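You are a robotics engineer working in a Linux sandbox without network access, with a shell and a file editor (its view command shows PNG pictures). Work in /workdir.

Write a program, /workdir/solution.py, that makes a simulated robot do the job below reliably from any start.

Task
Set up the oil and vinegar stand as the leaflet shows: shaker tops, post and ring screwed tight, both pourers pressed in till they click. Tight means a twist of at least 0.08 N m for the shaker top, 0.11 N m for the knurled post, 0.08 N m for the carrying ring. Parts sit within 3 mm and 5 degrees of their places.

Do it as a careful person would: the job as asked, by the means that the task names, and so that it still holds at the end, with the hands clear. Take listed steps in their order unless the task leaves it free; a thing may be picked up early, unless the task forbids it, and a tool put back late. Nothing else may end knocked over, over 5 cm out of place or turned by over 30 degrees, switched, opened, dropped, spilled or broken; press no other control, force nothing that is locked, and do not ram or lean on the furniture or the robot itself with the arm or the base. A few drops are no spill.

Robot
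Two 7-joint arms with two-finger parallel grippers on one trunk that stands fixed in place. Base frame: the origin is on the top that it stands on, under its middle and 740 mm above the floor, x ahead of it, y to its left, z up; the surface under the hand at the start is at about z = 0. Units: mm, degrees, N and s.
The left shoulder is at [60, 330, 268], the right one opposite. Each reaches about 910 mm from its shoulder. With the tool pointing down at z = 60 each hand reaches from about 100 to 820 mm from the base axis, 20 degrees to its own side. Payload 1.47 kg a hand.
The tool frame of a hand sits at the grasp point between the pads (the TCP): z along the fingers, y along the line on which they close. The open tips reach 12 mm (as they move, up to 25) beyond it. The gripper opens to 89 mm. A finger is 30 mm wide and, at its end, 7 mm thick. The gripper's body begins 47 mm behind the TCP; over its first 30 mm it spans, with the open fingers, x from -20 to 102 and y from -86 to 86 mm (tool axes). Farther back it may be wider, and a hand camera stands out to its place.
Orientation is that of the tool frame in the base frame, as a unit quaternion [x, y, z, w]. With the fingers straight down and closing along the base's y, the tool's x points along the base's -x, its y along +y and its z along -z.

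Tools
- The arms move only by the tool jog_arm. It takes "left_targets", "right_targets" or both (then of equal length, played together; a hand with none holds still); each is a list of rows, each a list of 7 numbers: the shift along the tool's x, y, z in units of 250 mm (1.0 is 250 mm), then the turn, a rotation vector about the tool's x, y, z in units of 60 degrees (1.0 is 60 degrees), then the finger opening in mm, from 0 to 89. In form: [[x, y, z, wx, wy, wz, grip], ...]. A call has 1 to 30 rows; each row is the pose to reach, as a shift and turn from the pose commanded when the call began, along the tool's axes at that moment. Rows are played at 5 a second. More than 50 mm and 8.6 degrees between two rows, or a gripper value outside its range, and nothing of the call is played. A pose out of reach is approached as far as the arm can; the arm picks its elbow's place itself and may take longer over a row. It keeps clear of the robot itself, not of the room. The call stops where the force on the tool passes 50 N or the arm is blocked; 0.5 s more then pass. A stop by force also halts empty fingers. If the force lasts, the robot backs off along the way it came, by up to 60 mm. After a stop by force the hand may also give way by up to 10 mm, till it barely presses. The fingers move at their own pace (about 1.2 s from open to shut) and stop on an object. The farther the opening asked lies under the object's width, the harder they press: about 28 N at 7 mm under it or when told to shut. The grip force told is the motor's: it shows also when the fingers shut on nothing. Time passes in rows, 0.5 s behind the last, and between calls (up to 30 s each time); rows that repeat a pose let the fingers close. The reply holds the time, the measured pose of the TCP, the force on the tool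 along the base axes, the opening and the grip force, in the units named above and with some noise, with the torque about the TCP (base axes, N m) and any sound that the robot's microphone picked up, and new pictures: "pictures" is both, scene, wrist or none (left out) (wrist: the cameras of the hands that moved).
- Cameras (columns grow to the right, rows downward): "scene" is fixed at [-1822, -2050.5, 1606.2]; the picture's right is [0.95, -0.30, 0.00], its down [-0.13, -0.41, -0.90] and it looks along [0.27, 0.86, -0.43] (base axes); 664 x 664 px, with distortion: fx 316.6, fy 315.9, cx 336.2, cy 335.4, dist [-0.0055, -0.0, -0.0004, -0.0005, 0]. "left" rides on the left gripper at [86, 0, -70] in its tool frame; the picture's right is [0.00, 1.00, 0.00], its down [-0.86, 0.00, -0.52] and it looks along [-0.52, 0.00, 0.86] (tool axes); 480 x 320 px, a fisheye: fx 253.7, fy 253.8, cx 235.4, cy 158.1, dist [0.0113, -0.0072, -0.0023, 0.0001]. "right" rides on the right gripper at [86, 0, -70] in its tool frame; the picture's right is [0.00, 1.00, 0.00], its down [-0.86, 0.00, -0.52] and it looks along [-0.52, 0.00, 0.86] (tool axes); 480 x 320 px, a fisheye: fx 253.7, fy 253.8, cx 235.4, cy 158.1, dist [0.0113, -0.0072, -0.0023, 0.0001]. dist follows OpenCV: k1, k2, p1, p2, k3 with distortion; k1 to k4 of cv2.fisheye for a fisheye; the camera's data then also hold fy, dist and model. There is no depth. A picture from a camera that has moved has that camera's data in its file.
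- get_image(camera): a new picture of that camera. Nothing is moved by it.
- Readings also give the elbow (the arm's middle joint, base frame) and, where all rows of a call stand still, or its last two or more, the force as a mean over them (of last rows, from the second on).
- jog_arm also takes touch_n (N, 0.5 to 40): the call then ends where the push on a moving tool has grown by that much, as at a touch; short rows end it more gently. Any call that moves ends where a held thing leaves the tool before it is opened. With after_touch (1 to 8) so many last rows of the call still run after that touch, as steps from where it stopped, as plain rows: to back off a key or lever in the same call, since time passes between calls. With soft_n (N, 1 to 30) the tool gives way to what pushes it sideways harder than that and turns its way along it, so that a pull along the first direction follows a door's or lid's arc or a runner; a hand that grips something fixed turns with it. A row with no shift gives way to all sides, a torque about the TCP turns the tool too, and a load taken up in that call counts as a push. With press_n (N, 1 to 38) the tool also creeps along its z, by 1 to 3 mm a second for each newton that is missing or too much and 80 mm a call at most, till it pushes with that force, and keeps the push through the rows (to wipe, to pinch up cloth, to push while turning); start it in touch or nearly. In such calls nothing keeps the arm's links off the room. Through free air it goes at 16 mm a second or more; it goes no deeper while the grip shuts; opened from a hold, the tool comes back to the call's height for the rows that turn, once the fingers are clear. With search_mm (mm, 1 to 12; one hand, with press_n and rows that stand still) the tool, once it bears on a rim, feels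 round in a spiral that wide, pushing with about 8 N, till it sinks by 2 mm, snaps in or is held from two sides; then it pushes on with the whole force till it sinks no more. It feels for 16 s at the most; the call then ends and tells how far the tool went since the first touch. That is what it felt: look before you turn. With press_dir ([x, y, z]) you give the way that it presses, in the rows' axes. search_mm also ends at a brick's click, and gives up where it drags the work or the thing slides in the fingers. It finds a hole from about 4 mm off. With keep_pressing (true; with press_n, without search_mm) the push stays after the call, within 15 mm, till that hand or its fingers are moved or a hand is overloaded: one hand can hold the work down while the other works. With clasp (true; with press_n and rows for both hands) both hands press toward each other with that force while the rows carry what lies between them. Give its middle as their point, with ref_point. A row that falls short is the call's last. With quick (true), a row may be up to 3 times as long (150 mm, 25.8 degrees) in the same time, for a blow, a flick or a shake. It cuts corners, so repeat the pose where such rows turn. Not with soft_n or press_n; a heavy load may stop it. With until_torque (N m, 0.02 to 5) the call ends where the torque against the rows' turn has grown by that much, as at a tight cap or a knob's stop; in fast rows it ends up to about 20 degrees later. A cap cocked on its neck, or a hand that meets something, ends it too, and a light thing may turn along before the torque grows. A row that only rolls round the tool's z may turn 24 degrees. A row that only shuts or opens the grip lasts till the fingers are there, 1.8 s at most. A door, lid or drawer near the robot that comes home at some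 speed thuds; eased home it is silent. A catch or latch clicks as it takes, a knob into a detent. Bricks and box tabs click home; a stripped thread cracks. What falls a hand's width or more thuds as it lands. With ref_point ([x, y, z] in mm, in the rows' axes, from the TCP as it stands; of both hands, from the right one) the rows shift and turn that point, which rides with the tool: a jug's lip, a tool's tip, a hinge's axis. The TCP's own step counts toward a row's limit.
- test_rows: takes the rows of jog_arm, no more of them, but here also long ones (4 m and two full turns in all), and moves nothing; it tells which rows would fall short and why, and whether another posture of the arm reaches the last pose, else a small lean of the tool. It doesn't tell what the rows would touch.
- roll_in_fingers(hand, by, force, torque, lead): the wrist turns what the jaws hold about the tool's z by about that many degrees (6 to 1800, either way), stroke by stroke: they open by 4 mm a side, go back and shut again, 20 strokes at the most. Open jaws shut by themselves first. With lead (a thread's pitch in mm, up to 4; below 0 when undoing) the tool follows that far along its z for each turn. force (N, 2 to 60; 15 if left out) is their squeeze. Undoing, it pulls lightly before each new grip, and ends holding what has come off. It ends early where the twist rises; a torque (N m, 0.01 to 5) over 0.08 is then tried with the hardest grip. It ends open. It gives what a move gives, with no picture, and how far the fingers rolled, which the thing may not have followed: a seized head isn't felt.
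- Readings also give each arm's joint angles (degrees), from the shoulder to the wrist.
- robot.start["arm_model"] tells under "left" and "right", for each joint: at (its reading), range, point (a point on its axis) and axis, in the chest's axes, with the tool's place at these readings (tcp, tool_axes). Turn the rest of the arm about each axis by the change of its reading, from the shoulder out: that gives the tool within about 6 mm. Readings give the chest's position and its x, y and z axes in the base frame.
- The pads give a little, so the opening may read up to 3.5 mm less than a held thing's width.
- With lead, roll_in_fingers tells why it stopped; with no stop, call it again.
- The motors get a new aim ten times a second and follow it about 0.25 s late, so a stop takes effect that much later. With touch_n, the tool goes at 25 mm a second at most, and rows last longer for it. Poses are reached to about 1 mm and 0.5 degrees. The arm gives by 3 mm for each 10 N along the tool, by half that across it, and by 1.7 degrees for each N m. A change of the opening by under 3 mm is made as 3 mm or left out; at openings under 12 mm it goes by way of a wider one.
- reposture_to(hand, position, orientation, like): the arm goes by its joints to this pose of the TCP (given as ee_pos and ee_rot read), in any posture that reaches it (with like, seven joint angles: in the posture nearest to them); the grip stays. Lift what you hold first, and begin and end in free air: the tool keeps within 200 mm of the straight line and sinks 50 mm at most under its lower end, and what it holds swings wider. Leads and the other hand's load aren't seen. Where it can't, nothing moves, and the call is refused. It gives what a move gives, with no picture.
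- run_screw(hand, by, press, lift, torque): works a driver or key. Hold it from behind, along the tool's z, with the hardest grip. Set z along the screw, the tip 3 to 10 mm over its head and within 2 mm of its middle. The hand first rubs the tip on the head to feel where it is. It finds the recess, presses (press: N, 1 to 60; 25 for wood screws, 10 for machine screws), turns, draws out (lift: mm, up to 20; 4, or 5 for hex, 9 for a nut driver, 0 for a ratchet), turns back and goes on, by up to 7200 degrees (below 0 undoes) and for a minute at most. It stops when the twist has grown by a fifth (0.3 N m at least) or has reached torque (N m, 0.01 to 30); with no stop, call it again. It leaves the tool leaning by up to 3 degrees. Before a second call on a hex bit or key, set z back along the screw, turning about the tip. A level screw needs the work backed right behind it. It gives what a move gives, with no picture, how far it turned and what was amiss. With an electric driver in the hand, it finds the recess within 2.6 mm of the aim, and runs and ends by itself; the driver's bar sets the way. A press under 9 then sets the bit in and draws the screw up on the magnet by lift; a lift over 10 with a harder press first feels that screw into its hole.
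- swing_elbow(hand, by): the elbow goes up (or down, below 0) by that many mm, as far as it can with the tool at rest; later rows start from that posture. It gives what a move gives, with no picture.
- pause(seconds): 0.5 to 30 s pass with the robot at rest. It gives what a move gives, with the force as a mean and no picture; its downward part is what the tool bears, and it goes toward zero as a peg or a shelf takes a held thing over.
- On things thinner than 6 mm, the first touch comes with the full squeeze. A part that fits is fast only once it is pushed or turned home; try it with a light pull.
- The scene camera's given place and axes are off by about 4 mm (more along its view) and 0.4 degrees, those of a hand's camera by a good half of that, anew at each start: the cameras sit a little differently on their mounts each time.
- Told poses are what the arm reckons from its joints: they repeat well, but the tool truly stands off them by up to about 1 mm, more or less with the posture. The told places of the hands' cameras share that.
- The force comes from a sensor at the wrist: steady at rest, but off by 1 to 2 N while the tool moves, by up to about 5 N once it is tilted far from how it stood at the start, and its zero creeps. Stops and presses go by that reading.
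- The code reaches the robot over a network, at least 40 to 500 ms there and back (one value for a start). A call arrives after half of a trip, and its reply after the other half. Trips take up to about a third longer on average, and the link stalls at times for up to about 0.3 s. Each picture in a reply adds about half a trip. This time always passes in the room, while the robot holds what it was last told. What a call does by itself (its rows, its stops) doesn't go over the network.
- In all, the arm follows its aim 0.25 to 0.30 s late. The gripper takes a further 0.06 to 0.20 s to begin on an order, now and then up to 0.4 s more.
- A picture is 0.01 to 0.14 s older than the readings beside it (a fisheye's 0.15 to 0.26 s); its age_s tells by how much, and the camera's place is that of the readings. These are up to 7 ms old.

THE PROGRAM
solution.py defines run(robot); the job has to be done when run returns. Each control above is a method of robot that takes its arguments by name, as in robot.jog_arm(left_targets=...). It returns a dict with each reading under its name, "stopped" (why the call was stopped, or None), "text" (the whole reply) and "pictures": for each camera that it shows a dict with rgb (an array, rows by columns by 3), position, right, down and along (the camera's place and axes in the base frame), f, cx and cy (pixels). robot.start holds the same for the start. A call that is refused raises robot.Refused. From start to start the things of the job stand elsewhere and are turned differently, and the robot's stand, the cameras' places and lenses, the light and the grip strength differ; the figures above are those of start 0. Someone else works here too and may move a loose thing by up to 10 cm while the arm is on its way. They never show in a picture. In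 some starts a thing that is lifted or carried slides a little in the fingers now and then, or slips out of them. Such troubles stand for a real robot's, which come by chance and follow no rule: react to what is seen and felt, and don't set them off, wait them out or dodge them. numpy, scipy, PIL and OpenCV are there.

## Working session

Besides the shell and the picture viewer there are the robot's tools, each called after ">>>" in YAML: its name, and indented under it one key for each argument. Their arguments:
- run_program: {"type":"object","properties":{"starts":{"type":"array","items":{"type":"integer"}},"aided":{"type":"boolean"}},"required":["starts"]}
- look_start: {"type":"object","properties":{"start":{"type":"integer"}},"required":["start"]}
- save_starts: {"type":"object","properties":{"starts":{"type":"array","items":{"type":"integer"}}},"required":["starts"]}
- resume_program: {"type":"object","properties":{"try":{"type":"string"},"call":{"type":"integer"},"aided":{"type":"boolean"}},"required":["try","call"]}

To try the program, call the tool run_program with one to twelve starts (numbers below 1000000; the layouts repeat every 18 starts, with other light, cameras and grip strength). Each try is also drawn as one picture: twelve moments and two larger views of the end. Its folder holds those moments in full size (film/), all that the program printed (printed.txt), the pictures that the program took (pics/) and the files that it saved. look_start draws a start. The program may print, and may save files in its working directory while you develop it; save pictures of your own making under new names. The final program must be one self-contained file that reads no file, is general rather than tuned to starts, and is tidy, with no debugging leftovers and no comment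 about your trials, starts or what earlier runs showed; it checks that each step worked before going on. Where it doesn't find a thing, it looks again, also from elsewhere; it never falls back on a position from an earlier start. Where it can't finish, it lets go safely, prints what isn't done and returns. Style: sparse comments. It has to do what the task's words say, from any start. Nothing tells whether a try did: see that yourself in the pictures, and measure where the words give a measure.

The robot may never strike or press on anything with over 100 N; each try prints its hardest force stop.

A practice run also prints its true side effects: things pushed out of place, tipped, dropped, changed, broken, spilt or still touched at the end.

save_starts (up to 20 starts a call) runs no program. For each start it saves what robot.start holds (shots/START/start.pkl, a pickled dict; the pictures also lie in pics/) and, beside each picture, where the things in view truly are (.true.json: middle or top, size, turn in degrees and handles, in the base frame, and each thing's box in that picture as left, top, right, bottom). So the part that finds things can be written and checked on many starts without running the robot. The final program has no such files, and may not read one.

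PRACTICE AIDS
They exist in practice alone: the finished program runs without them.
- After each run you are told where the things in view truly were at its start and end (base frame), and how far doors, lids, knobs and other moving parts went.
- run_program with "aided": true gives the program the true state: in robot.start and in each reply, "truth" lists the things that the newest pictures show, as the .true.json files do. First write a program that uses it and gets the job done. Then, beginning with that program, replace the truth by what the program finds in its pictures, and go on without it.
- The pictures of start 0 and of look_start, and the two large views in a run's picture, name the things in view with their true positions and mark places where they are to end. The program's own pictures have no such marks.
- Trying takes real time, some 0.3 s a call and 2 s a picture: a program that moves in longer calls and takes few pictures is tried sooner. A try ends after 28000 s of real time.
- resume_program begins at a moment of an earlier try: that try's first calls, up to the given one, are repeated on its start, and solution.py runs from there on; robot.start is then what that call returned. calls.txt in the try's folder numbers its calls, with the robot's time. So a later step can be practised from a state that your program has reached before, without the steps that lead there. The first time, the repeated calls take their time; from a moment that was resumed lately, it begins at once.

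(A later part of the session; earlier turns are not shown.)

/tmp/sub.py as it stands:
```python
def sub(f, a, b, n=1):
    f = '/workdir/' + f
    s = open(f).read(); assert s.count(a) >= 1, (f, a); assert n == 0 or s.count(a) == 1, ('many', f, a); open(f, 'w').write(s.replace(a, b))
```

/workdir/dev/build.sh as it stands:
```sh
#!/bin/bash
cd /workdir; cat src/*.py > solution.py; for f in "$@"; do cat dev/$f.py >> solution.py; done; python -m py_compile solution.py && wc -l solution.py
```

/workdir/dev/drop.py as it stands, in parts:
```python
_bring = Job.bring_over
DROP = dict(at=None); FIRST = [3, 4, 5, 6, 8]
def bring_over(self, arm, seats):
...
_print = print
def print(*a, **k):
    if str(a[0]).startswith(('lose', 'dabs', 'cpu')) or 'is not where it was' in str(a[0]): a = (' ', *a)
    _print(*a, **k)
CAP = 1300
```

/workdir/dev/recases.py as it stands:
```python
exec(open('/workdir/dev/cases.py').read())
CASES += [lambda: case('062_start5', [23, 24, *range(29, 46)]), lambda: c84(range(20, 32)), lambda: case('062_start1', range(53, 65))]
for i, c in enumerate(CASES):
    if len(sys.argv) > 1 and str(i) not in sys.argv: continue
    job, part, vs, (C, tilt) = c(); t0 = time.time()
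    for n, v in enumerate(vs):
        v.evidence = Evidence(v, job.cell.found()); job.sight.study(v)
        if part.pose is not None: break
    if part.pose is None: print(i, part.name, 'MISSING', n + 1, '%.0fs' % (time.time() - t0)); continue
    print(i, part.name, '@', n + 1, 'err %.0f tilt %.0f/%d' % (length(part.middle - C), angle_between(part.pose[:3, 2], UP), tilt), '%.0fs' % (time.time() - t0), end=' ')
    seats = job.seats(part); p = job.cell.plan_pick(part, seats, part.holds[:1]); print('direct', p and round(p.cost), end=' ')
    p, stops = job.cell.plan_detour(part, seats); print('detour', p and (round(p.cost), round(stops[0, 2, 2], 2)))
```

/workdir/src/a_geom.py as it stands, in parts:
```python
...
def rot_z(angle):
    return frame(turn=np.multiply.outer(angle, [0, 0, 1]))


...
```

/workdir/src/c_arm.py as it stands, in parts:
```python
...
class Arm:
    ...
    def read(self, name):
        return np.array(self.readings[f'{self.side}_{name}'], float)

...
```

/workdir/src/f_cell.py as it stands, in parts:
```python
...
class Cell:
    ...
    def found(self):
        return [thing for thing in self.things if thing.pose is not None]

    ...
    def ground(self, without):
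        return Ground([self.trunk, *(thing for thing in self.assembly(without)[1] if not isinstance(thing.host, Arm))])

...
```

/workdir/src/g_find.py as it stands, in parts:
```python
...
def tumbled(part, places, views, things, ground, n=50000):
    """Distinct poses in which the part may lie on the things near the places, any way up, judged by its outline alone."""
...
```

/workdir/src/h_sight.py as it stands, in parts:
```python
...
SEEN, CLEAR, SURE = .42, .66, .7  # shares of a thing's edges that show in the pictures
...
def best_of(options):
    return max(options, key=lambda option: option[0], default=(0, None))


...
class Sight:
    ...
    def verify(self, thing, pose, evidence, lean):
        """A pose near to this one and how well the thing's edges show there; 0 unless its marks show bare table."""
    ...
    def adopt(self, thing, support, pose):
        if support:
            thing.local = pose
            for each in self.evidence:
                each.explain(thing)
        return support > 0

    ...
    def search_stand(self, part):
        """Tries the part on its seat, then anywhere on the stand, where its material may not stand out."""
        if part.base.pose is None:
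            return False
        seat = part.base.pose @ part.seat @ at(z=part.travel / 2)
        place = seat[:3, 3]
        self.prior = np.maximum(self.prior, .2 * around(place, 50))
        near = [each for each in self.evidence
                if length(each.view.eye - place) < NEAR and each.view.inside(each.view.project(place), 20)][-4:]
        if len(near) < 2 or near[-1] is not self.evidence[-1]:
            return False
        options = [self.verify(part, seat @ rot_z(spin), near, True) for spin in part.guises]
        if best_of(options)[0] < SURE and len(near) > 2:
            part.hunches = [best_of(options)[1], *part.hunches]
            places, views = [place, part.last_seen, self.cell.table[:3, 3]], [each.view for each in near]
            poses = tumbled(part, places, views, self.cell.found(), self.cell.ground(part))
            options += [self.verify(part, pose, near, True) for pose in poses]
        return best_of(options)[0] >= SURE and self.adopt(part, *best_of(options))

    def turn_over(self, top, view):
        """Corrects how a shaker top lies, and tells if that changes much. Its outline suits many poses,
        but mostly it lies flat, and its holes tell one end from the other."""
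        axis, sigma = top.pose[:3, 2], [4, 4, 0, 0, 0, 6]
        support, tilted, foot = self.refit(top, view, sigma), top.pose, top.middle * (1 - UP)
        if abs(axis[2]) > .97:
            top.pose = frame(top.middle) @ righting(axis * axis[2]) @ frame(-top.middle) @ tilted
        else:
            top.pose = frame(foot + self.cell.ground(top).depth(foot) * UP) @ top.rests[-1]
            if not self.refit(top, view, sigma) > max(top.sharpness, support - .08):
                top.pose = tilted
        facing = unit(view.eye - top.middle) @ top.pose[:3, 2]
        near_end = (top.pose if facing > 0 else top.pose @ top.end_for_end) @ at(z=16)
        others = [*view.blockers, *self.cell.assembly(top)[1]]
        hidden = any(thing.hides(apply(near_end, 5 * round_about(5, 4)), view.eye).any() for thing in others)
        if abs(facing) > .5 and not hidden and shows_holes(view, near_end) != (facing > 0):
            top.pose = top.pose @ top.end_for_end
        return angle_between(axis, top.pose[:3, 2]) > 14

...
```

```bash
cd /workdir && export OMP_NUM_THREADS=1 && python - <<'E'
exec(open('/tmp/sub.py').read())
s = open('src/h_sight.py').read()
a, b = s.index('        options = [self.verify(part, seat @'), s.index('    def turn_over(')
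s = s[:a] + '''        best = seated = best_of(self.verify(part, seat @ rot_z(spin), near, True) for spin in part.guises)
        if seated[0] < SURE and len(near) > 2:
            places, views = [place, part.last_seen, self.cell.table[:3, 3]], [each.view for each in near]
            poses = tumbled(part, places, views, self.cell.found(), self.cell.ground(part))
            best = best_of([seated, *(self.verify(part, pose, near, True) for pose in poses)])
            part.hunches = [best[1], *part.hunches]
        lenient = len(self.evidence) > 7 and isinstance(part, Shaker)
        return best[0] >= SURE - .1 * lenient and self.adopt(part, *best)

''' + s[b:]
open('src/h_sight.py', 'w').write(s)
s=open('dev/drop.py').read()
s=s.replace("""    _print(*a, **k)""","""    if str(a[0]).startswith('refound') or str(a[0]) == LAST[0]: a = (' ', *a)
    if not str(a[0]).startswith((' ', 'VIEW')): LAST[0] = str(a[0])
    _print(*a, **k)
LAST = ['']""").replace("FIRST = [3, 4, 5, 6, 8]", "FIRST = [0, 3, 3, 6]")
open('dev/drop.py','w').write(s)
E
python dev/recases.py 0 1 5; dev/build.sh aid drop
```

```text
0 shaker top @ 3 err 1 tilt 136/141 4s direct None detour (20, np.float64(-0.02))
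1 shaker top @ 4 err 2 tilt 51/131 6s direct 17 detour (20, np.float64(1.0))
5 salt shaker @ 3 err 1 tilt 51/52 5s direct 31 detour (20, np.float64(1.0))
1972 solution.py
```

>>> run_program:
  starts: [6,7,8,9,11,12]
  aided: true

```text
start 6: the program ran to its end; ended at 1457 s after 881 calls; force stops 0; side effects: none; picture: runs/068_start6/film.png
truly, at the start (base frame, mm): salt shaker middle [97.0, -135.0, 29.0], turned -69.0 degrees; pepper shaker middle [227.0, 134.0, 29.0], turned 38.0 degrees; oil bottle middle [145.0, 26.0, 58.0], turned 18.0 degrees; vinegar bottle middle [372.0, 33.0, 58.0], turned -17.0 degrees; shaker top middle [200.0, -208.0, 9.0], turned -53.0 degrees; shaker top middle [525.0, -121.0, 9.0], turned -27.0 degrees; knurled post middle [427.0, -236.0, 75.0], turned -44.0 degrees; carrying ring middle [371.0, -319.0, 7.0], turned 155.0 degrees; pourer middle [605.0, -236.0, 11.0], turned 30.0 degrees; pourer middle [670.0, -324.0, 11.0], turned 146.0 degrees; leaflet middle [497.0, 158.0, 133.0], turned -48.0 degrees; marble plinth middle [322.0, -103.0, 20.0], turned -45.0 degrees; fittings block middle [470.0, -278.0, 10.0], turned -44.0 degrees
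truly, at the end (base frame, mm): salt shaker middle [264.0, -96.0, 49.0], turned -47.0 degrees; pepper shaker middle [328.0, -160.0, 49.0], turned 44.0 degrees; oil bottle middle [302.0, -41.0, 78.0], turned 67.0 degrees; vinegar bottle middle [385.0, -122.0, 78.0], turned -10.0 degrees; shaker top middle [328.0, -160.0, 77.0], turned 168.0 degrees; shaker top middle [264.0, -96.0, 77.0], turned 170.0 degrees; knurled post middle [330.0, -94.0, 90.0], turned -79.0 degrees; carrying ring middle [330.0, -94.0, 179.0], turned -41.0 degrees; pourer middle [380.0, -129.0, 167.0], turned -16.0 degrees; pourer middle [302.0, -41.0, 151.0], turned 90.0 degrees; marble plinth middle [322.0, -102.0, 20.0], turned -45.0 degrees; fittings block middle [470.0, -278.0, 10.0], turned -44.0 degrees; leaflet middle [497.0, 158.0, 133.0], turned -48.0 degrees
36 the oil bottle does not go in
43 RECOVERED oil bottle 11
80 not found: pourer
101 GIVE UP pourer [([380.0, -129.0, 167.0], 0), ([302.0, -41.0, 151.0], 0)]

start 7: the program ran to its end; ended at 646 s after 413 calls; force stops 0; side effects: none; picture: runs/068_start7/film.png
truly, at the start (base frame, mm): salt shaker middle [92.0, -86.0, 29.0], turned 29.0 degrees; pepper shaker middle [277.0, 121.0, 29.0], turned 132.0 degrees; oil bottle middle [386.0, 30.0, 58.0], turned -44.0 degrees; vinegar bottle middle [52.0, 106.0, 58.0], turned 43.0 degrees; shaker top middle [139.0, -131.0, 9.0], turned 121.0 degrees; shaker top middle [184.0, -194.0, 9.0], turned 24.0 degrees; knurled post middle [394.0, -156.0, 75.0], turned -54.0 degrees; carrying ring middle [527.0, -49.0, 7.0], turned -97.0 degrees; pourer middle [268.0, -263.0, 11.0], turned -170.0 degrees; pourer middle [442.0, -14.0, 11.0], turned -48.0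 degrees; leaflet middle [383.0, 239.0, 133.0], turned -42.0 degrees; fittings block middle [430.0, -204.0, 10.0], turned -54.0 degrees; marble plinth middle [251.0, -32.0, 20.0], turned -45.0 degrees
truly, at the end (base frame, mm): salt shaker middle [194.0, -26.0, 49.0], turned 45.0 degrees; pepper shaker middle [257.0, -89.0, 49.0], turned 136.0 degrees; oil bottle middle [232.0, 30.0, 78.0], turned 109.0 degrees; vinegar bottle middle [313.0, -52.0, 78.0], turned 1.0 degrees; shaker top middle [194.0, -26.0, 77.0], turned -70.0 degrees; shaker top middle [257.0, -89.0, 77.0], turned -163.0 degrees; knurled post middle [260.0, -23.0, 90.0], turned -85.0 degrees; carrying ring middle [260.0, -23.0, 179.0], turned -46.0 degrees; pourer middle [232.0, 30.0, 151.0], turned 160.0 degrees; pourer middle [313.0, -52.0, 151.0], turned 56.0 degrees; leaflet middle [383.0, 239.0, 133.0], turned -42.0 degrees
34 RECOVERED oil bottle 2
54 The stand is set up.

start 8: the program ran to its end; ended at 1571 s after 1079 calls; force stops 0; side effects: none; picture: runs/068_start8/film.png
truly, at the start (base frame, mm): salt shaker middle [199.0, 226.0, 29.0], turned 98.0 degrees; pepper shaker middle [171.0, -161.0, 29.0], turned 32.0 degrees; oil bottle middle [77.0, -105.0, 58.0], turned -68.0 degrees; vinegar bottle middle [101.0, 138.0, 58.0], turned 40.0 degrees; shaker top middle [394.0, 13.0, 9.0], turned -156.0 degrees; shaker top middle [544.0, -281.0, 9.0], turned -104.0 degrees; knurled post middle [415.0, -117.0, 75.0], turned -45.0 degrees; carrying ring middle [333.0, -223.0, 7.0], turned -67.0 degrees; pourer middle [485.0, -94.0, 11.0], turned -42.0 degrees; pourer middle [416.0, -201.0, 11.0], turned -37.0 degrees; leaflet middle [545.0, 126.0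, 133.0], turned -58.0 degrees; fittings block middle [457.0, -159.0, 10.0], turned -45.0 degrees; marble plinth middle [251.0, -32.0, 20.0], turned -45.0 degrees
truly, at the end (base frame, mm): salt shaker middle [194.0, -25.0, 49.0], turned 135.0 degrees; pepper shaker middle [257.0, -89.0, 49.0], turned 43.0 degrees; oil bottle middle [231.0, 30.0, 78.0], turned -20.0 degrees; vinegar bottle middle [313.0, -51.0, 78.0], turned 119.0 degrees; shaker top middle [257.0, -89.0, 77.0], turned -60.0 degrees; shaker top middle [194.0, -25.0, 77.0], turned 170.0 degrees; knurled post middle [259.0, -23.0, 90.0], turned -18.0 degrees; carrying ring middle [259.0, -23.0, 179.0], turned 136.0 degrees; pourer middle [313.0, -51.0, 151.0], turned -63.0 degrees; leaflet middle [545.0, 126.0, 133.0], turned -58.0 degrees
23 the shaker top does not go in
33 RECOVERED shaker top 16
46 RECOVERED knurled post 8
55 RECOVERED carrying ring 4
70 RECOVERED oil bottle 10
89 no way to take hold of the pourer where it lay
97 RECOVERED pourer 11
101 The stand is set up.

start 9: the program ran to its end; ended at 1280 s after 657 calls; force stops 0; side effects: none; picture: runs/068_start9/film.png
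truly, at the start (base frame, mm): salt shaker middle [285.0, 72.0, 29.0], turned -176.0 degrees; pepper shaker middle [263.0, -248.0, 29.0], turned -161.0 degrees; oil bottle middle [78.0, 80.0, 58.0], turned -126.0 degrees; vinegar bottle middle [439.0, -7.0, 58.0], turned 26.0 degrees; shaker top middle [185.0, -172.0, 9.0], turned -144.0 degrees; shaker top middle [481.0, -475.0, 9.0], turned 1.0 degrees; knurled post middle [509.0, -219.0, 75.0], turned -45.0 degrees; carrying ring middle [413.0, -378.0, 7.0], turned -17.0 degrees; pourer middle [673.0, -133.0, 11.0], turned -68.0 degrees; pourer middle [575.0, -449.0, 11.0], turned -42.0 degrees; leaflet middle [532.0, 175.0, 133.0], turned -55.0 degrees; marble plinth middle [357.0, -138.0, 20.0], turned -45.0 degrees; fittings block middle [552.0, -262.0, 10.0], turned -45.0 degrees
truly, at the end (base frame, mm): salt shaker middle [261.0, -300.0, 17.0], turned -22.0 degrees; pepper shaker middle [364.0, -195.0, 49.0], turned -45.0 degrees; oil bottle middle [78.0, 80.0, 58.0], turned -126.0 degrees; vinegar bottle middle [439.0, -7.0, 58.0], turned 26.0 degrees; shaker top middle [185.0, -172.0, 9.0], turned -144.0 degrees; shaker top middle [220.0, 43.0, 9.0], turned -19.0 degrees; knurled post middle [509.0, -219.0, 75.0], turned -45.0 degrees; carrying ring middle [413.0, -378.0, 7.0], turned -17.0 degrees; pourer middle [673.0, -133.0, 11.0], turned -68.0 degrees; pourer middle [575.0, -449.0, 11.0], turned -42.0 degrees; leaflet middle [532.0, 175.0, 133.0], turned -55.0 degrees
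22 not found: pourer, shaker top, shaker top
30 the salt shaker met no seat
31 RECOVERED salt shaker 6
36 BAD FIND pepper shaker 0.67 [312.4 382.1  17. ] truth [328.0, -164.0, 49.0] -135.0 56 err [-15.6 546.1 -32. ]
45 RECOVERED pepper shaker 11
48 the salt shaker is not seen in its place
105 Not done: shaker top, shaker top, knurled post, carrying ring, oil bottle, vinegar bottle, pourer, pourer

start 11: the program ran to its end; ended at 1099 s after 694 calls; force stops 0; side effects: none; picture: runs/068_start11/film.png
truly, at the start (base frame, mm): salt shaker middle [127.0, 136.0, 29.0], turned 157.0 degrees; pepper shaker middle [72.0, 63.0, 29.0], turned -20.0 degrees; oil bottle middle [79.0, -131.0, 58.0], turned 11.0 degrees; vinegar bottle middle [159.0, 243.0, 58.0], turned 97.0 degrees; shaker top middle [523.0, -286.0, 9.0], turned 39.0 degrees; shaker top middle [282.0, -245.0, 9.0], turned -124.0 degrees; knurled post middle [403.0, -113.0, 75.0], turned -45.0 degrees; carrying ring middle [182.0, -162.0, 7.0], turned 18.0 degrees; pourer middle [393.0, -319.0, 11.0], turned -139.0 degrees; pourer middle [317.0, 66.0, 11.0], turned -91.0 degrees; leaflet middle [541.0, 104.0, 133.0], turned -43.0 degrees; fittings block middle [446.0, -155.0, 10.0], turned -45.0 degrees; marble plinth middle [251.0, -32.0, 20.0], turned -45.0 degrees
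truly, at the end (base frame, mm): salt shaker middle [194.0, -26.0, 49.0], turned 135.0 degrees; pepper shaker middle [258.0, -89.0, 49.0], turned -45.0 degrees; oil bottle middle [232.0, 31.0, 78.0], turned 50.0 degrees; vinegar bottle middle [313.0, -51.0, 78.0], turned -142.0 degrees; shaker top middle [258.0, -89.0, 77.0], turned -107.0 degrees; shaker top middle [194.0, -26.0, 77.0], turned 100.0 degrees; knurled post middle [260.0, -23.0, 90.0], turned 76.0 degrees; carrying ring middle [260.0, -23.0, 179.0], turned -44.0 degrees; pourer middle [232.0, 31.0, 151.0], turned 165.0 degrees; pourer middle [313.0, -51.0, 151.0], turned 82.0 degrees
20 RECOVERED shaker top 2
30 RECOVERED knurled post 6
40 BAD FIND carrying ring 0.74 [280.9  45.1   4.5] truth [290.0, 38.0, 19.0] -24.0 127 err [ -9.1   7.1 -14.5]
40 no way to take hold of the carrying ring where it lay
42 BAD FIND carrying ring 0.68 [283.7  45.2   4.5] truth [291.0, 37.0, 19.0] -29.0 127 err [ -7.3   8.2 -14.5]
42 no way to take hold of the carrying ring where it lay
44 BAD FIND carrying ring 0.68 [284.6  44.6   4.5] truth [291.0, 37.0, 19.0] -29.0 127 err [ -6.4   7.6 -14.5]
44 no way to take hold of the carrying ring where it lay
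51 RECOVERED carrying ring 13
62 RECOVERED oil bottle 6
76 no way to take hold of the pourer where it lay
84 RECOVERED pourer 4
88 The stand is set up.

start 12: the program ran to its end; ended at 918 s after 468 calls; force stops 0; side effects: none; picture: runs/068_start12/film.png
truly, at the start (base frame, mm): salt shaker middle [267.0, -314.0, 29.0], turned -101.0 degrees; pepper shaker middle [196.0, 253.0, 29.0], turned 16.0 degrees; oil bottle middle [166.0, -34.0, 58.0], turned -40.0 degrees; vinegar bottle middle [207.0, 113.0, 58.0], turned -10.0 degrees; shaker top middle [696.0, -230.0, 9.0], turned -12.0 degrees; shaker top middle [348.0, -350.0, 9.0], turned -36.0 degrees; knurled post middle [478.0, -174.0, 75.0], turned -47.0 degrees; carrying ring middle [446.0, -424.0, 7.0], turned 39.0 degrees; pourer middle [428.0, -241.0, 11.0], turned -156.0 degrees; pourer middle [514.0, -83.0, 11.0], turned 105.0 degrees; leaflet middle [524.0, 125.0, 133.0], turned -47.0 degrees; marble plinth middle [322.0, -102.0, 20.0], turned -45.0 degrees; fittings block middle [519.0, -218.0, 10.0], turned -47.0 degrees
truly, at the end (base frame, mm): salt shaker middle [264.0, -96.0, 49.0], turned -135.0 degrees; pepper shaker middle [329.0, -159.0, 49.0], turned 45.0 degrees; oil bottle middle [166.0, -34.0, 58.0], turned -40.0 degrees; vinegar bottle middle [207.0, 113.0, 58.0], turned -10.0 degrees; shaker top middle [503.0, -359.0, 9.0], turned -174.0 degrees; shaker top middle [264.0, -96.0, 77.0], turned 149.0 degrees; knurled post middle [478.0, -174.0, 75.0], turned -47.0 degrees; carrying ring middle [446.0, -424.0, 7.0], turned 39.0 degrees; pourer middle [432.0, -285.0, 11.0], turned 86.0 degrees; pourer middle [514.0, -83.0, 11.0], turned 105.0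 degrees; leaflet middle [524.0, 125.0, 133.0], turned -47.0 degrees
25 stopped in row 5 (left hand): the held thing left the tool; the commanded pose is now the measured one
29 RECOVERED salt shaker 10
85 Not done: shaker top, knurled post, carrying ring, oil bottle, vinegar bottle, pourer, pourer
```

```bash
cd /workdir && cat > dev/story.sh <<'E'
#!/bin/bash
# story.sh RUN FROM TO KEY
awk "/^VIEW $2 /,/^VIEW $3 /" /workdir/runs/$1/log.txt | awk -v k="$4" '/^VIEW/{v=$2; next} /^    (cal|fit)/{ if ($0 ~ "fit " k) {last=$0; lv=v}; next} /^  [0-9]+ [lr] /{next} { if (last!="") print lv, last; last=""; print v, $0 }' | sed -E 's/moved \[[^]]*\] \[[^]]*\]//; s/\.0\b//g; s/ +/ /g' | cut -c1-150 | grep -v "is not where it was"
E
chmod +x dev/story.sh; dev/story.sh 068_start9 1 58 "salt|pepper" | head -64; echo; dev/story.sh 068_start12 33 62 "shaker top" | head -50
```

```text
2 found plinth 2 0.92 [ 357. -139. 20.1] 0 truth [357, -138, 20] -45 0 err [ 0. -1. 0.1]
2 found vinegar bottle 2 0.73 [439.1 -8.1 58. ] 0 truth [439, -7, 58] 26 0 err [ 0.1 -1.1 -0. ]
2 found salt shaker 2 0.7 [286. 71.6 28.9] 0 truth [285, 72, 29] -176 0 err [ 1. -0.4 -0.1]
3 found oil bottle 3 0.7 [78.5 79.2 58. ] 0 truth [78, 80, 58] -126 0 err [ 0.5 -0.8 -0. ]
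5 found leaflet 5 0.82 [548. 185.6 102.5] 30 truth [532, 175, 133] -55 0 err [-0.7 -1.1 -0. ]
5 found block 5 0.92 [ 552.7 -259.6 10. ] 0 truth [552, -262, 10] -45 0 err [0.7 2.4 0. ]
5 found knurled post 5 0.94 [ 509.9 -217.6 74.7] 0 truth [509, -219, 75] -45 0 err [ 0.9 1.4 -0.3]
7 found pourer 7 0.83 [ 673.7 -132.6 11. ] 90 truth [673, -133, 11] -68 90 err [0.7 0.4 0. ]
8 found carrying ring 8 0.9 [ 413.8 -374.2 6.7] 98 truth [413, -378, 7] -17 98 err [ 0.8 3.8 -0.3]
11 found pepper shaker 11 0.55 [ 264. -245.5 28.9] 0 truth [263, -248, 29] -161 0 err [ 1. 2.5 -0.1]
22 not found: pourer, shaker top, shaker top
23 found pourer 20 0.76 [ 576.5 -451.7 11. ] 90 truth [575, -449, 11] -42 90 err [ 1.5 -2.7 -0. ]
23 found shaker top 20 0.74 [ 481.4 -475.3 8.4] 0 truth [481, -475, 9] 1 0 err [ 0.4 -0.3 -0.6]
23 found shaker top 20 0.92 [ 184.1 -172.1 8.4] 0 truth [185, -172, 9] -144 0 err [-0.9 -0.1 -0.6]
25 fit salt shaker 0.81 truth [299, -132, 89] 135 0 err [ 0.2 -0.2 0.4]
25 lose salt shaker in bring_over [ 287.9 -116.8 94.6] truth [299, -132, 89] 135 0 err [-11.1 15.2 5.6]
25 DROP salt shaker
25 dropped
28 refound salt shaker 3 0.85 [ 305. -136.8 48.9] 58 truth [305, -136, 49] 135 58 err [ 0. -0.8 -0.1]
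30 fit salt shaker 0.66 truth [299, -131, 89] 135 0 err [ 2. -1.4 -8.1]
30 dab salt shaker h 15.4 fit 6.3
30 dab salt shaker h 15.6 fit 6.5
30 dab salt shaker h 15.3 fit 6.2
30 dab salt shaker h 15.4 fit 6.3
30 dab salt shaker h 15.2 fit 6
30 dab salt shaker h 15.6 fit 6.4
30 dab salt shaker h 15.5 fit 6.4
30 dab salt shaker h 15.2 fit 6.1
30 dab salt shaker h 14.9 fit 5.7
30 dab salt shaker h 15.3 fit 6.1
30 dab salt shaker h 14.3 fit 5.1
30 dab salt shaker h 15.4 fit 6.2
30 dab salt shaker h 15.3 fit 6.1
30 dab salt shaker h 17.9 fit 8.7
30 dabs salt shaker 14
30 the salt shaker met no seat
31 fit salt shaker 0.73 truth [299, -131, 89] 135 0 err [-0.3 -0.1 0. ]
31 dab salt shaker h 0.5 fit -0.2
31 RECOVERED salt shaker 6
34 fit pepper shaker 0.77 truth [363, -195, 89] -135 0 err [-0.7 -0. 0.7]
34 lose pepper shaker in bring_over [ 344.4 -181. 94.3] truth [363, -195, 89] -135 0 err [-18.6 14. 5.3]
34 DROP pepper shaker
34 dropped
36 refound pepper shaker 2 0.67 [312.4 382.1 17. ] 90 truth [328, -164, 49] -135 56 err [-15.6 546.1 -32. ]
36 BAD FIND pepper shaker 0.67 [312.4 382.1 17. ] truth [328, -164, 49] -135 56 err [-15.6 546.1 -32. ]
37 fit pepper shaker 0.23 truth [328, -164, 49] -135 56 err [-14.9 555.2 -32. ]
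37 lose pepper shaker in look [312.4 382.1 17. ] truth [328, -164, 49] -135 56 err [-15.6 546.1 -32. ]
43 refound pepper shaker 6 0.8 [ 328. -164.9 46.9] 58 truth [328, -164, 49] -135 56 err [ 0. -0.9 -2.1]
45 fit pepper shaker 0.75 truth [364, -194, 89] -45 3 err [-0. -0.4 0.4]
45 dab pepper shaker h 0.6 fit 0.8
45 RECOVERED pepper shaker 11
48 fit salt shaker 0.33 truth [259, -293, 17] -24 90 err [ 38.8 162.2 31.5]
48 the salt shaker is not seen in its place
49 fit salt shaker 0.32 truth [259, -293, 17] -24 90 err [ 42.4 161.6 31.6]
49 the salt shaker is not seen in its place
50 fit salt shaker 0.38 truth [259, -293, 17] -24 90 err [ 41.7 161.4 31.8]
50 the salt shaker is not seen in its place
51 dab shaker top h -0.1 fit 1.6
51 lose shaker top in set_down [281.5 20.5 8.3] truth [282, 20, 39] 90 0 err [ -0.5 0.5 -30.7]
53 refound shaker top 2 0.97 [282.8 18.2 8.3] 0 truth [283, 18, 9] 89 0 err [-0.2 0.2 -0.7]
54 lose shaker top in pick [282.7 18.3 8.3] truth [283, 18, 9] 89 0 err [-0.3 0.3 -0.7]
56 refound shaker top 2 0.97 [243.8 95.4 8.3] 0 truth [243, 96, 9] 94 0 err [ 0.8 -0.6 -0.7]

35 refound pepper shaker 3 0.8 [ 333. -152.1 47.8] 51 truth [334, -153, 50] 45 53 err [-1. 0.9 -2.2]
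37 dab pepper shaker h -4 fit -0.4
37 RECOVERED pepper shaker 5
40 fit shaker top 0.75 truth [264, -96, 109] -32 0 err [-0.1 0.1 0.5]
40 dab shaker top h 1.2 fit 1.8
43 fit shaker top 0.7 truth [264, -96, 77] 149 0 err [ 0.2 -0.4 -0.6]
43 screwed shaker top 543.3373471587848
45 fit shaker top 0.55 truth [329, -160, 110] -56 0 err [-1.4 0.4 -0.8]
45 lose shaker top in bring_over [ 332.8 -165.2 115.6] truth [329, -160, 110] -56 0 err [ 3.8 -5.2 5.6]
45 DROP shaker top
45 dropped
46 lose pourer in look [ 426.5 -238.8 11. ] truth [432, -285, 11] 86 90 err [-5.5 46.2 0. ]
47 found pourer 2 0.78 [ 430.1 -283.7 11. ] 90 truth [432, -285, 11] 86 90 err [-1.9 1.3 0. ]
47 refound shaker top 2 0.73 [ 455.9 -224.1 13.1] 23 truth [457, -225, 9] -93 180 err [-1.1 0.9 4.1]
50 fit shaker top 0.67 truth [524, -368, 46] -115 91 err [-0.5 0.7 -0.5]
50 dab shaker top h 0.5 fit 0.5
```

```bash
cd /workdir && awk '/^VIEW 50 /,/^VIEW 57 /' runs/068_start12/log.txt | grep -v "cal \|fit plinth\|fit pourer\|fit block\|fit carr" | sed -E "s/q \[[^]]*\]//; s/Tz.{6}//; s/\{'head.*//; s/\.0\b//g; s/ +/ /g" | cut -c1-130 | head -48; echo;  awk '/^VIEW 43 /,/^VIEW 46 /' runs/068_start9/log.txt | grep -v "cal " | sed -E "s/q \[[^]]*\]//; s/Tz.{6}//; s/\{'head.*//; s/\.0\b//g; s/ +/ /g" | cut -c1-130 | head -20;  awk '/^VIEW 54 /,/^VIEW 55 /' runs/068_start9/log.txt | grep -v "cal " | sed -E "s/q \[[^]]*\]//; s/Tz.{6}//; s/\{'head.*//; s/\.0\b//g; s/ +/ /g" | cut -c1-150 | head -9; grep -h "found shaker top" runs/0[4-6]*/log.txt | grep -v refound | awk '{print $4}' | sort -n | uniq -c | tr '\n' ';'
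```

```text
VIEW 50 look right cpu 70
 fit shaker top 0.67 moved [-0.3 -0.2 -0.5] [-0.9 -2.1 0. ] truth [524, -368, 46] -115 91 err [-0.5 0.7 -0.5]
 576 r jog7 {'touch_n': 7} [ 539.6 -373.4 35.7] w 32.8 F [ 0. 0.6 -1. ] 
 578 r jog21 {'touch_n': 5} [ 540. -373.7 31.4] w 32.8 F [-0.4 0.7 -0.1] row 7 (right hand): the force on the tool changed by as m
 dab shaker top h 0.5 fit 0.5
 580 r jog1 [ 540.1 -373.7 31.3] w 42.8 F [ 0.1 0.6 -0.8] 
 582 r jog3 [ 561. -383.2 86.9] w 42.8 F [ 0.1 0.6 -1. ] 
 583 r jog1 [ 561.4 -382.9 86.9] w 58.9 F [ 0.1 0.7 -0.7] 
 586 r rep [ 541. -374.1 90.9] w 58.9 F [ 0.1 0.5 -0.2] 
 589 r rep [ 508.5 -360.5 95.6] w 58.9 F [-0.3 -0.1 -0.4] 
VIEW 51 look right cpu 70
 fit shaker top 0.15 moved [-8.7 2.9 0. ] [-0. -0. -0.] truth [503, -359, 9] -174 180 err [12. -4.9 7.4]
 fit shaker top 0.51 moved [-22.6 9. 0. ] [-0. -0. -1.7] truth [503, -359, 9] -174 180 err [-1.8 1.4 7.4]
 fit shaker top 0.42 moved [0.4 0.5 0. ] [ 0. -0. 0.8] truth [503, -359, 9] -174 180 err [-1.4 1.8 7.4]
 fit shaker top 0.46 moved [0.3 0.8 0. ] [-0. -0. 3.4] truth [503, -359, 9] -174 180 err [-1.8 1.8 7.4]
 fit shaker top 0.52 moved [0.1 0.3 0. ] [ 0. 0. -0.1] truth [503, -359, 9] -174 180 err [-1.7 1.7 -0.3]
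 fit shaker top 0.54 moved [-0. 0.4 0. ] [0. 0. 3.2] truth [503, -359, 9] -174 180 err [-1.8 1.8 -0.3]
 fit shaker top 0.46 moved [0.4 0.6 0. ] [ 0. -0. 2.6] truth [503, -359, 9] -174 180 err [-1.6 1.7 7.4]
 fit shaker top 0.48 moved [0.4 0.7 0. ] [ 0. -0. 3.1] truth [503, -359, 9] -174 180 err [-1.6 1.7 7.4]
 593 r jog1 [ 508.9 -361. 95.7] w 58.9 F [-0.4 0.3 -0.2] 
 594 r rep [ 486.3 -351.6 95.5] w 58.9 F [-0.1 0.3 -0.4] 
VIEW 52 look right cpu 71
 fit shaker top 0.52 moved [ 1.7 -0.7 0. ] [-0. 0. 2.3] truth [503, -359, 9] -174 180 err [-0. 0.7 7.4]
 fit shaker top 0.49 moved [ 1.4 -1. 0. ] [-0. -0. 1.2] truth [503, -359, 9] -174 180 err [-0.3 0.6 7.4]
 fit shaker top 0.51 moved [-2.3 1.1 0. ] [0. 0. 0.3] truth [503, -359, 9] -174 180 err [-2.4 1.8 -0.3]
 fit shaker top 0.55 moved [-2.3 1.1 0. ] [ 0. 0. -4.] truth [503, -359, 9] -174 180 err [-2.4 1.8 -0.3]
 598 r jog1 [ 486.6 -351.8 95.4] w 58.9 F [ 0.1 0.1 -0.4] 
 601 r rep [ 501.3 -356.4 96.1] w 58.9 F [-0.2 0.5 -0.6] 
 604 r rep [ 515. -362.7 96.1] w 58.9 F [-0.1 0.4 -0.6] 
VIEW 53 look right cpu 72
 fit shaker top 0.43 moved [ 4.6 -0.2 0. ] [ 0. 0. -5.2] truth [503, -359, 9] -174 180 err [ 4. -0. 7.3]
 fit shaker top 0.51 moved [4.5 1.1 0. ] [ 0. -0. -18.1] truth [503, -359, 9] -174 180 err [ 2.9 -0.3 7.3]
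 fit shaker top 0.56 moved [0.2 0.4 0. ] [0. 0. 0.3] truth [503, -359, 9] -174 180 err [ 3.2 0. -0.4]
 fit shaker top 0.54 moved [0.2 0.3 0. ] [ 0. 0. -3.5] truth [503, -359, 9] -174 180 err [ 3.1 -0.1 -0.3]
 608 r jog1 [ 515.1 -362.7 96.2] w 58.9 F [-0.1 0.4 -0.4] 
 610 r rep [ 504. -356.4 96.3] w 58.9 F [-0.2 0.3 -0.3] 
 613 r rep [ 493.5 -349.5 95.5] w 58.9 F [ 0.1 0.4 -0.4] 
VIEW 54 look right cpu 72
 fit shaker top 0.36 moved [-3.1 1.8 0. ] [ 0. -0. 0.6] truth [503, -359, 9] -174 180 err [0. 1.2 7.4]
 fit shaker top 0.42 moved [-3.4 1.7 0. ] [-0. -0. 1.] truth [503, -359, 9] -174 180 err [-0.3 1.1 7.4]
 fit shaker top 0.53 moved [-1.5 1.5 0. ] [ 0. 0. -0.2] truth [503, -359, 9] -174 180 err [-1.8 2.6 -0.3]
 fit shaker top 0.57 moved [-1.3 1.8 0. ] [ 0. 0. -1.4] truth [503, -359, 9] -174 180 err [-1.6 2.9 -0.4]
 617 r jog1 [ 493.6 -349.6 95.5] w 58.9 F [ 0.1 0.2 -0.3] 
 620 r rep [ 512.5 -365. 93. ] w 58.9 F [ 0. 0.5 -0.5] 
 623 r rep [ 529. -378.1 90.1] w 58.9 F [ 0.3 0. -0.8] 
VIEW 55 look right cpu 73
 fit shaker top 0.57 moved [-2.4 2.8 0. ] [-0. 0. -0.7] truth [503, -359, 9] -174 180 err [-3. 4. 7.3]
 fit shaker top 0.64 moved [-2.5 2.7 0. ] [-0. 0. -0.5] truth [503, -359, 9] -174 180 err [-3.1 3.9 7.3]

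VIEW 43 look left cpu 69
 refound pepper shaker 6 0.8 [ 328. -164.9 46.9] 58 truth [328, -164, 49] -135 56 err [ 0. -0.9 -2.1]
 532 r jog1 [ 242.7 -645. 486.5] w 60.1 F [ 0.1 0.5 -0.1] 
 534 l rep [434.9 94.3 376.7] w 88.9 F [0.2 0.5 0.8] 
 536 l rep [418.3 267.2 487. ] w 88.9 F [0. 0.5 0.3] 
 538 r rep [ 398.1 -516.1 361.8] w 60.1 F [0.2 0.2 0.2] 
 541 r rep [ 428.5 -303.5 237.2] w 60.1 F [-0.1 0.1 -0.1] 
 543 r rep [ 296.7 -137.1 117.3] w 60.1 F [0. 0.2 0.6] 
VIEW 44 look right cpu 72
 fit plinth 0.74 moved [-0.6 -0.4 0. ] [ 0. 0. -0.1] truth [357, -138, 20] -45 0 err [-0.9 0.3 18.1]
 fit pepper shaker 0.89 moved [-1.2 0.7 0. ] [-0. 0. -1.6] truth [328, -164, 49] -135 56 err [-0.7 0.3 -2.1]
 548 r jog1 [ 301.7 -138.5 104.7] w 60.1 F [ 0.3 -0.1 0.1] 
 551 r jog9 {'touch_n': 7} [ 316.6 -153.8 64.2] w 60.1 F [-0.1 0. 0. ] 
 553 r jog1 [ 318.1 -152.7 65.7] w 34.1 F [2.4 1.3 0.9] 
 555 r jog5 [ 317.4 -153.5 89.5] w 34.1 F [ 0. -0.1 -1.7] 
 556 r rep [ 316.7 -153.5 129.3] w 34.1 F [ 0.2 0.2 -1.4] 
 560 r rep [ 367.8 -189.7 110.5] w 34.1 F [ 0. 0.5 -1.6] 
VIEW 45 look right cpu 73
 fit pepper shaker 0.66 moved [-1.1 -1.5 -0.2] [-3.1 3. -0.1] truth [364, -194, 89] -45 3 err [-0.9 -1.3 0.2]
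 fit pepper shaker 0.76 moved [-5.2 -5.6 3.2] [-2.9 2.6 -0.2] truth [364, -194, 89] -45 3 err [0.5 0.1 0.6]
VIEW 54 look right cpu 80
 fit plinth 0.92 moved [ 0.1 -1.3 0. ] [0. 0. 0.] truth [357, -138, 20] -45 0 err [ 0.9 -0.8 18.3]
 fit shaker top 0.68 moved [-0.1 0. 0. ] [0. 0. 0.] truth [283, 18, 9] 89 0 err [-0.3 0.3 -0.7]
 fit shaker top 0.69 moved [0.1 0. 0. ] [ 0. 0. -0.] truth [283, 18, 9] 89 0 err [-0.3 0.3 -0.7]
 669 r jog1 [282.9 18.1 73.7] w 58.8 F [0.2 0.2 0.2] 
 672 r jog9 {'touch_n': 7} [283.1 17.9 28.4] w 58.8 F [0.1 0.3 0.1] 
 674 r jog1 [283.3 18.1 28.6] w 0 F [0.3 0.4 0.2] 
 lose shaker top in pick [282.7 18.3 8.3] truth [283, 18, 9] 89 0 err [-0.3 0.3 -0.7]
 the shaker top is not where it was
      6 2;     32 3;     51 4;     41 5;      9 6;      7 7;      6 8;      4 9;      4 10;      4 11;      2 15;      2 16;      2 20;
```

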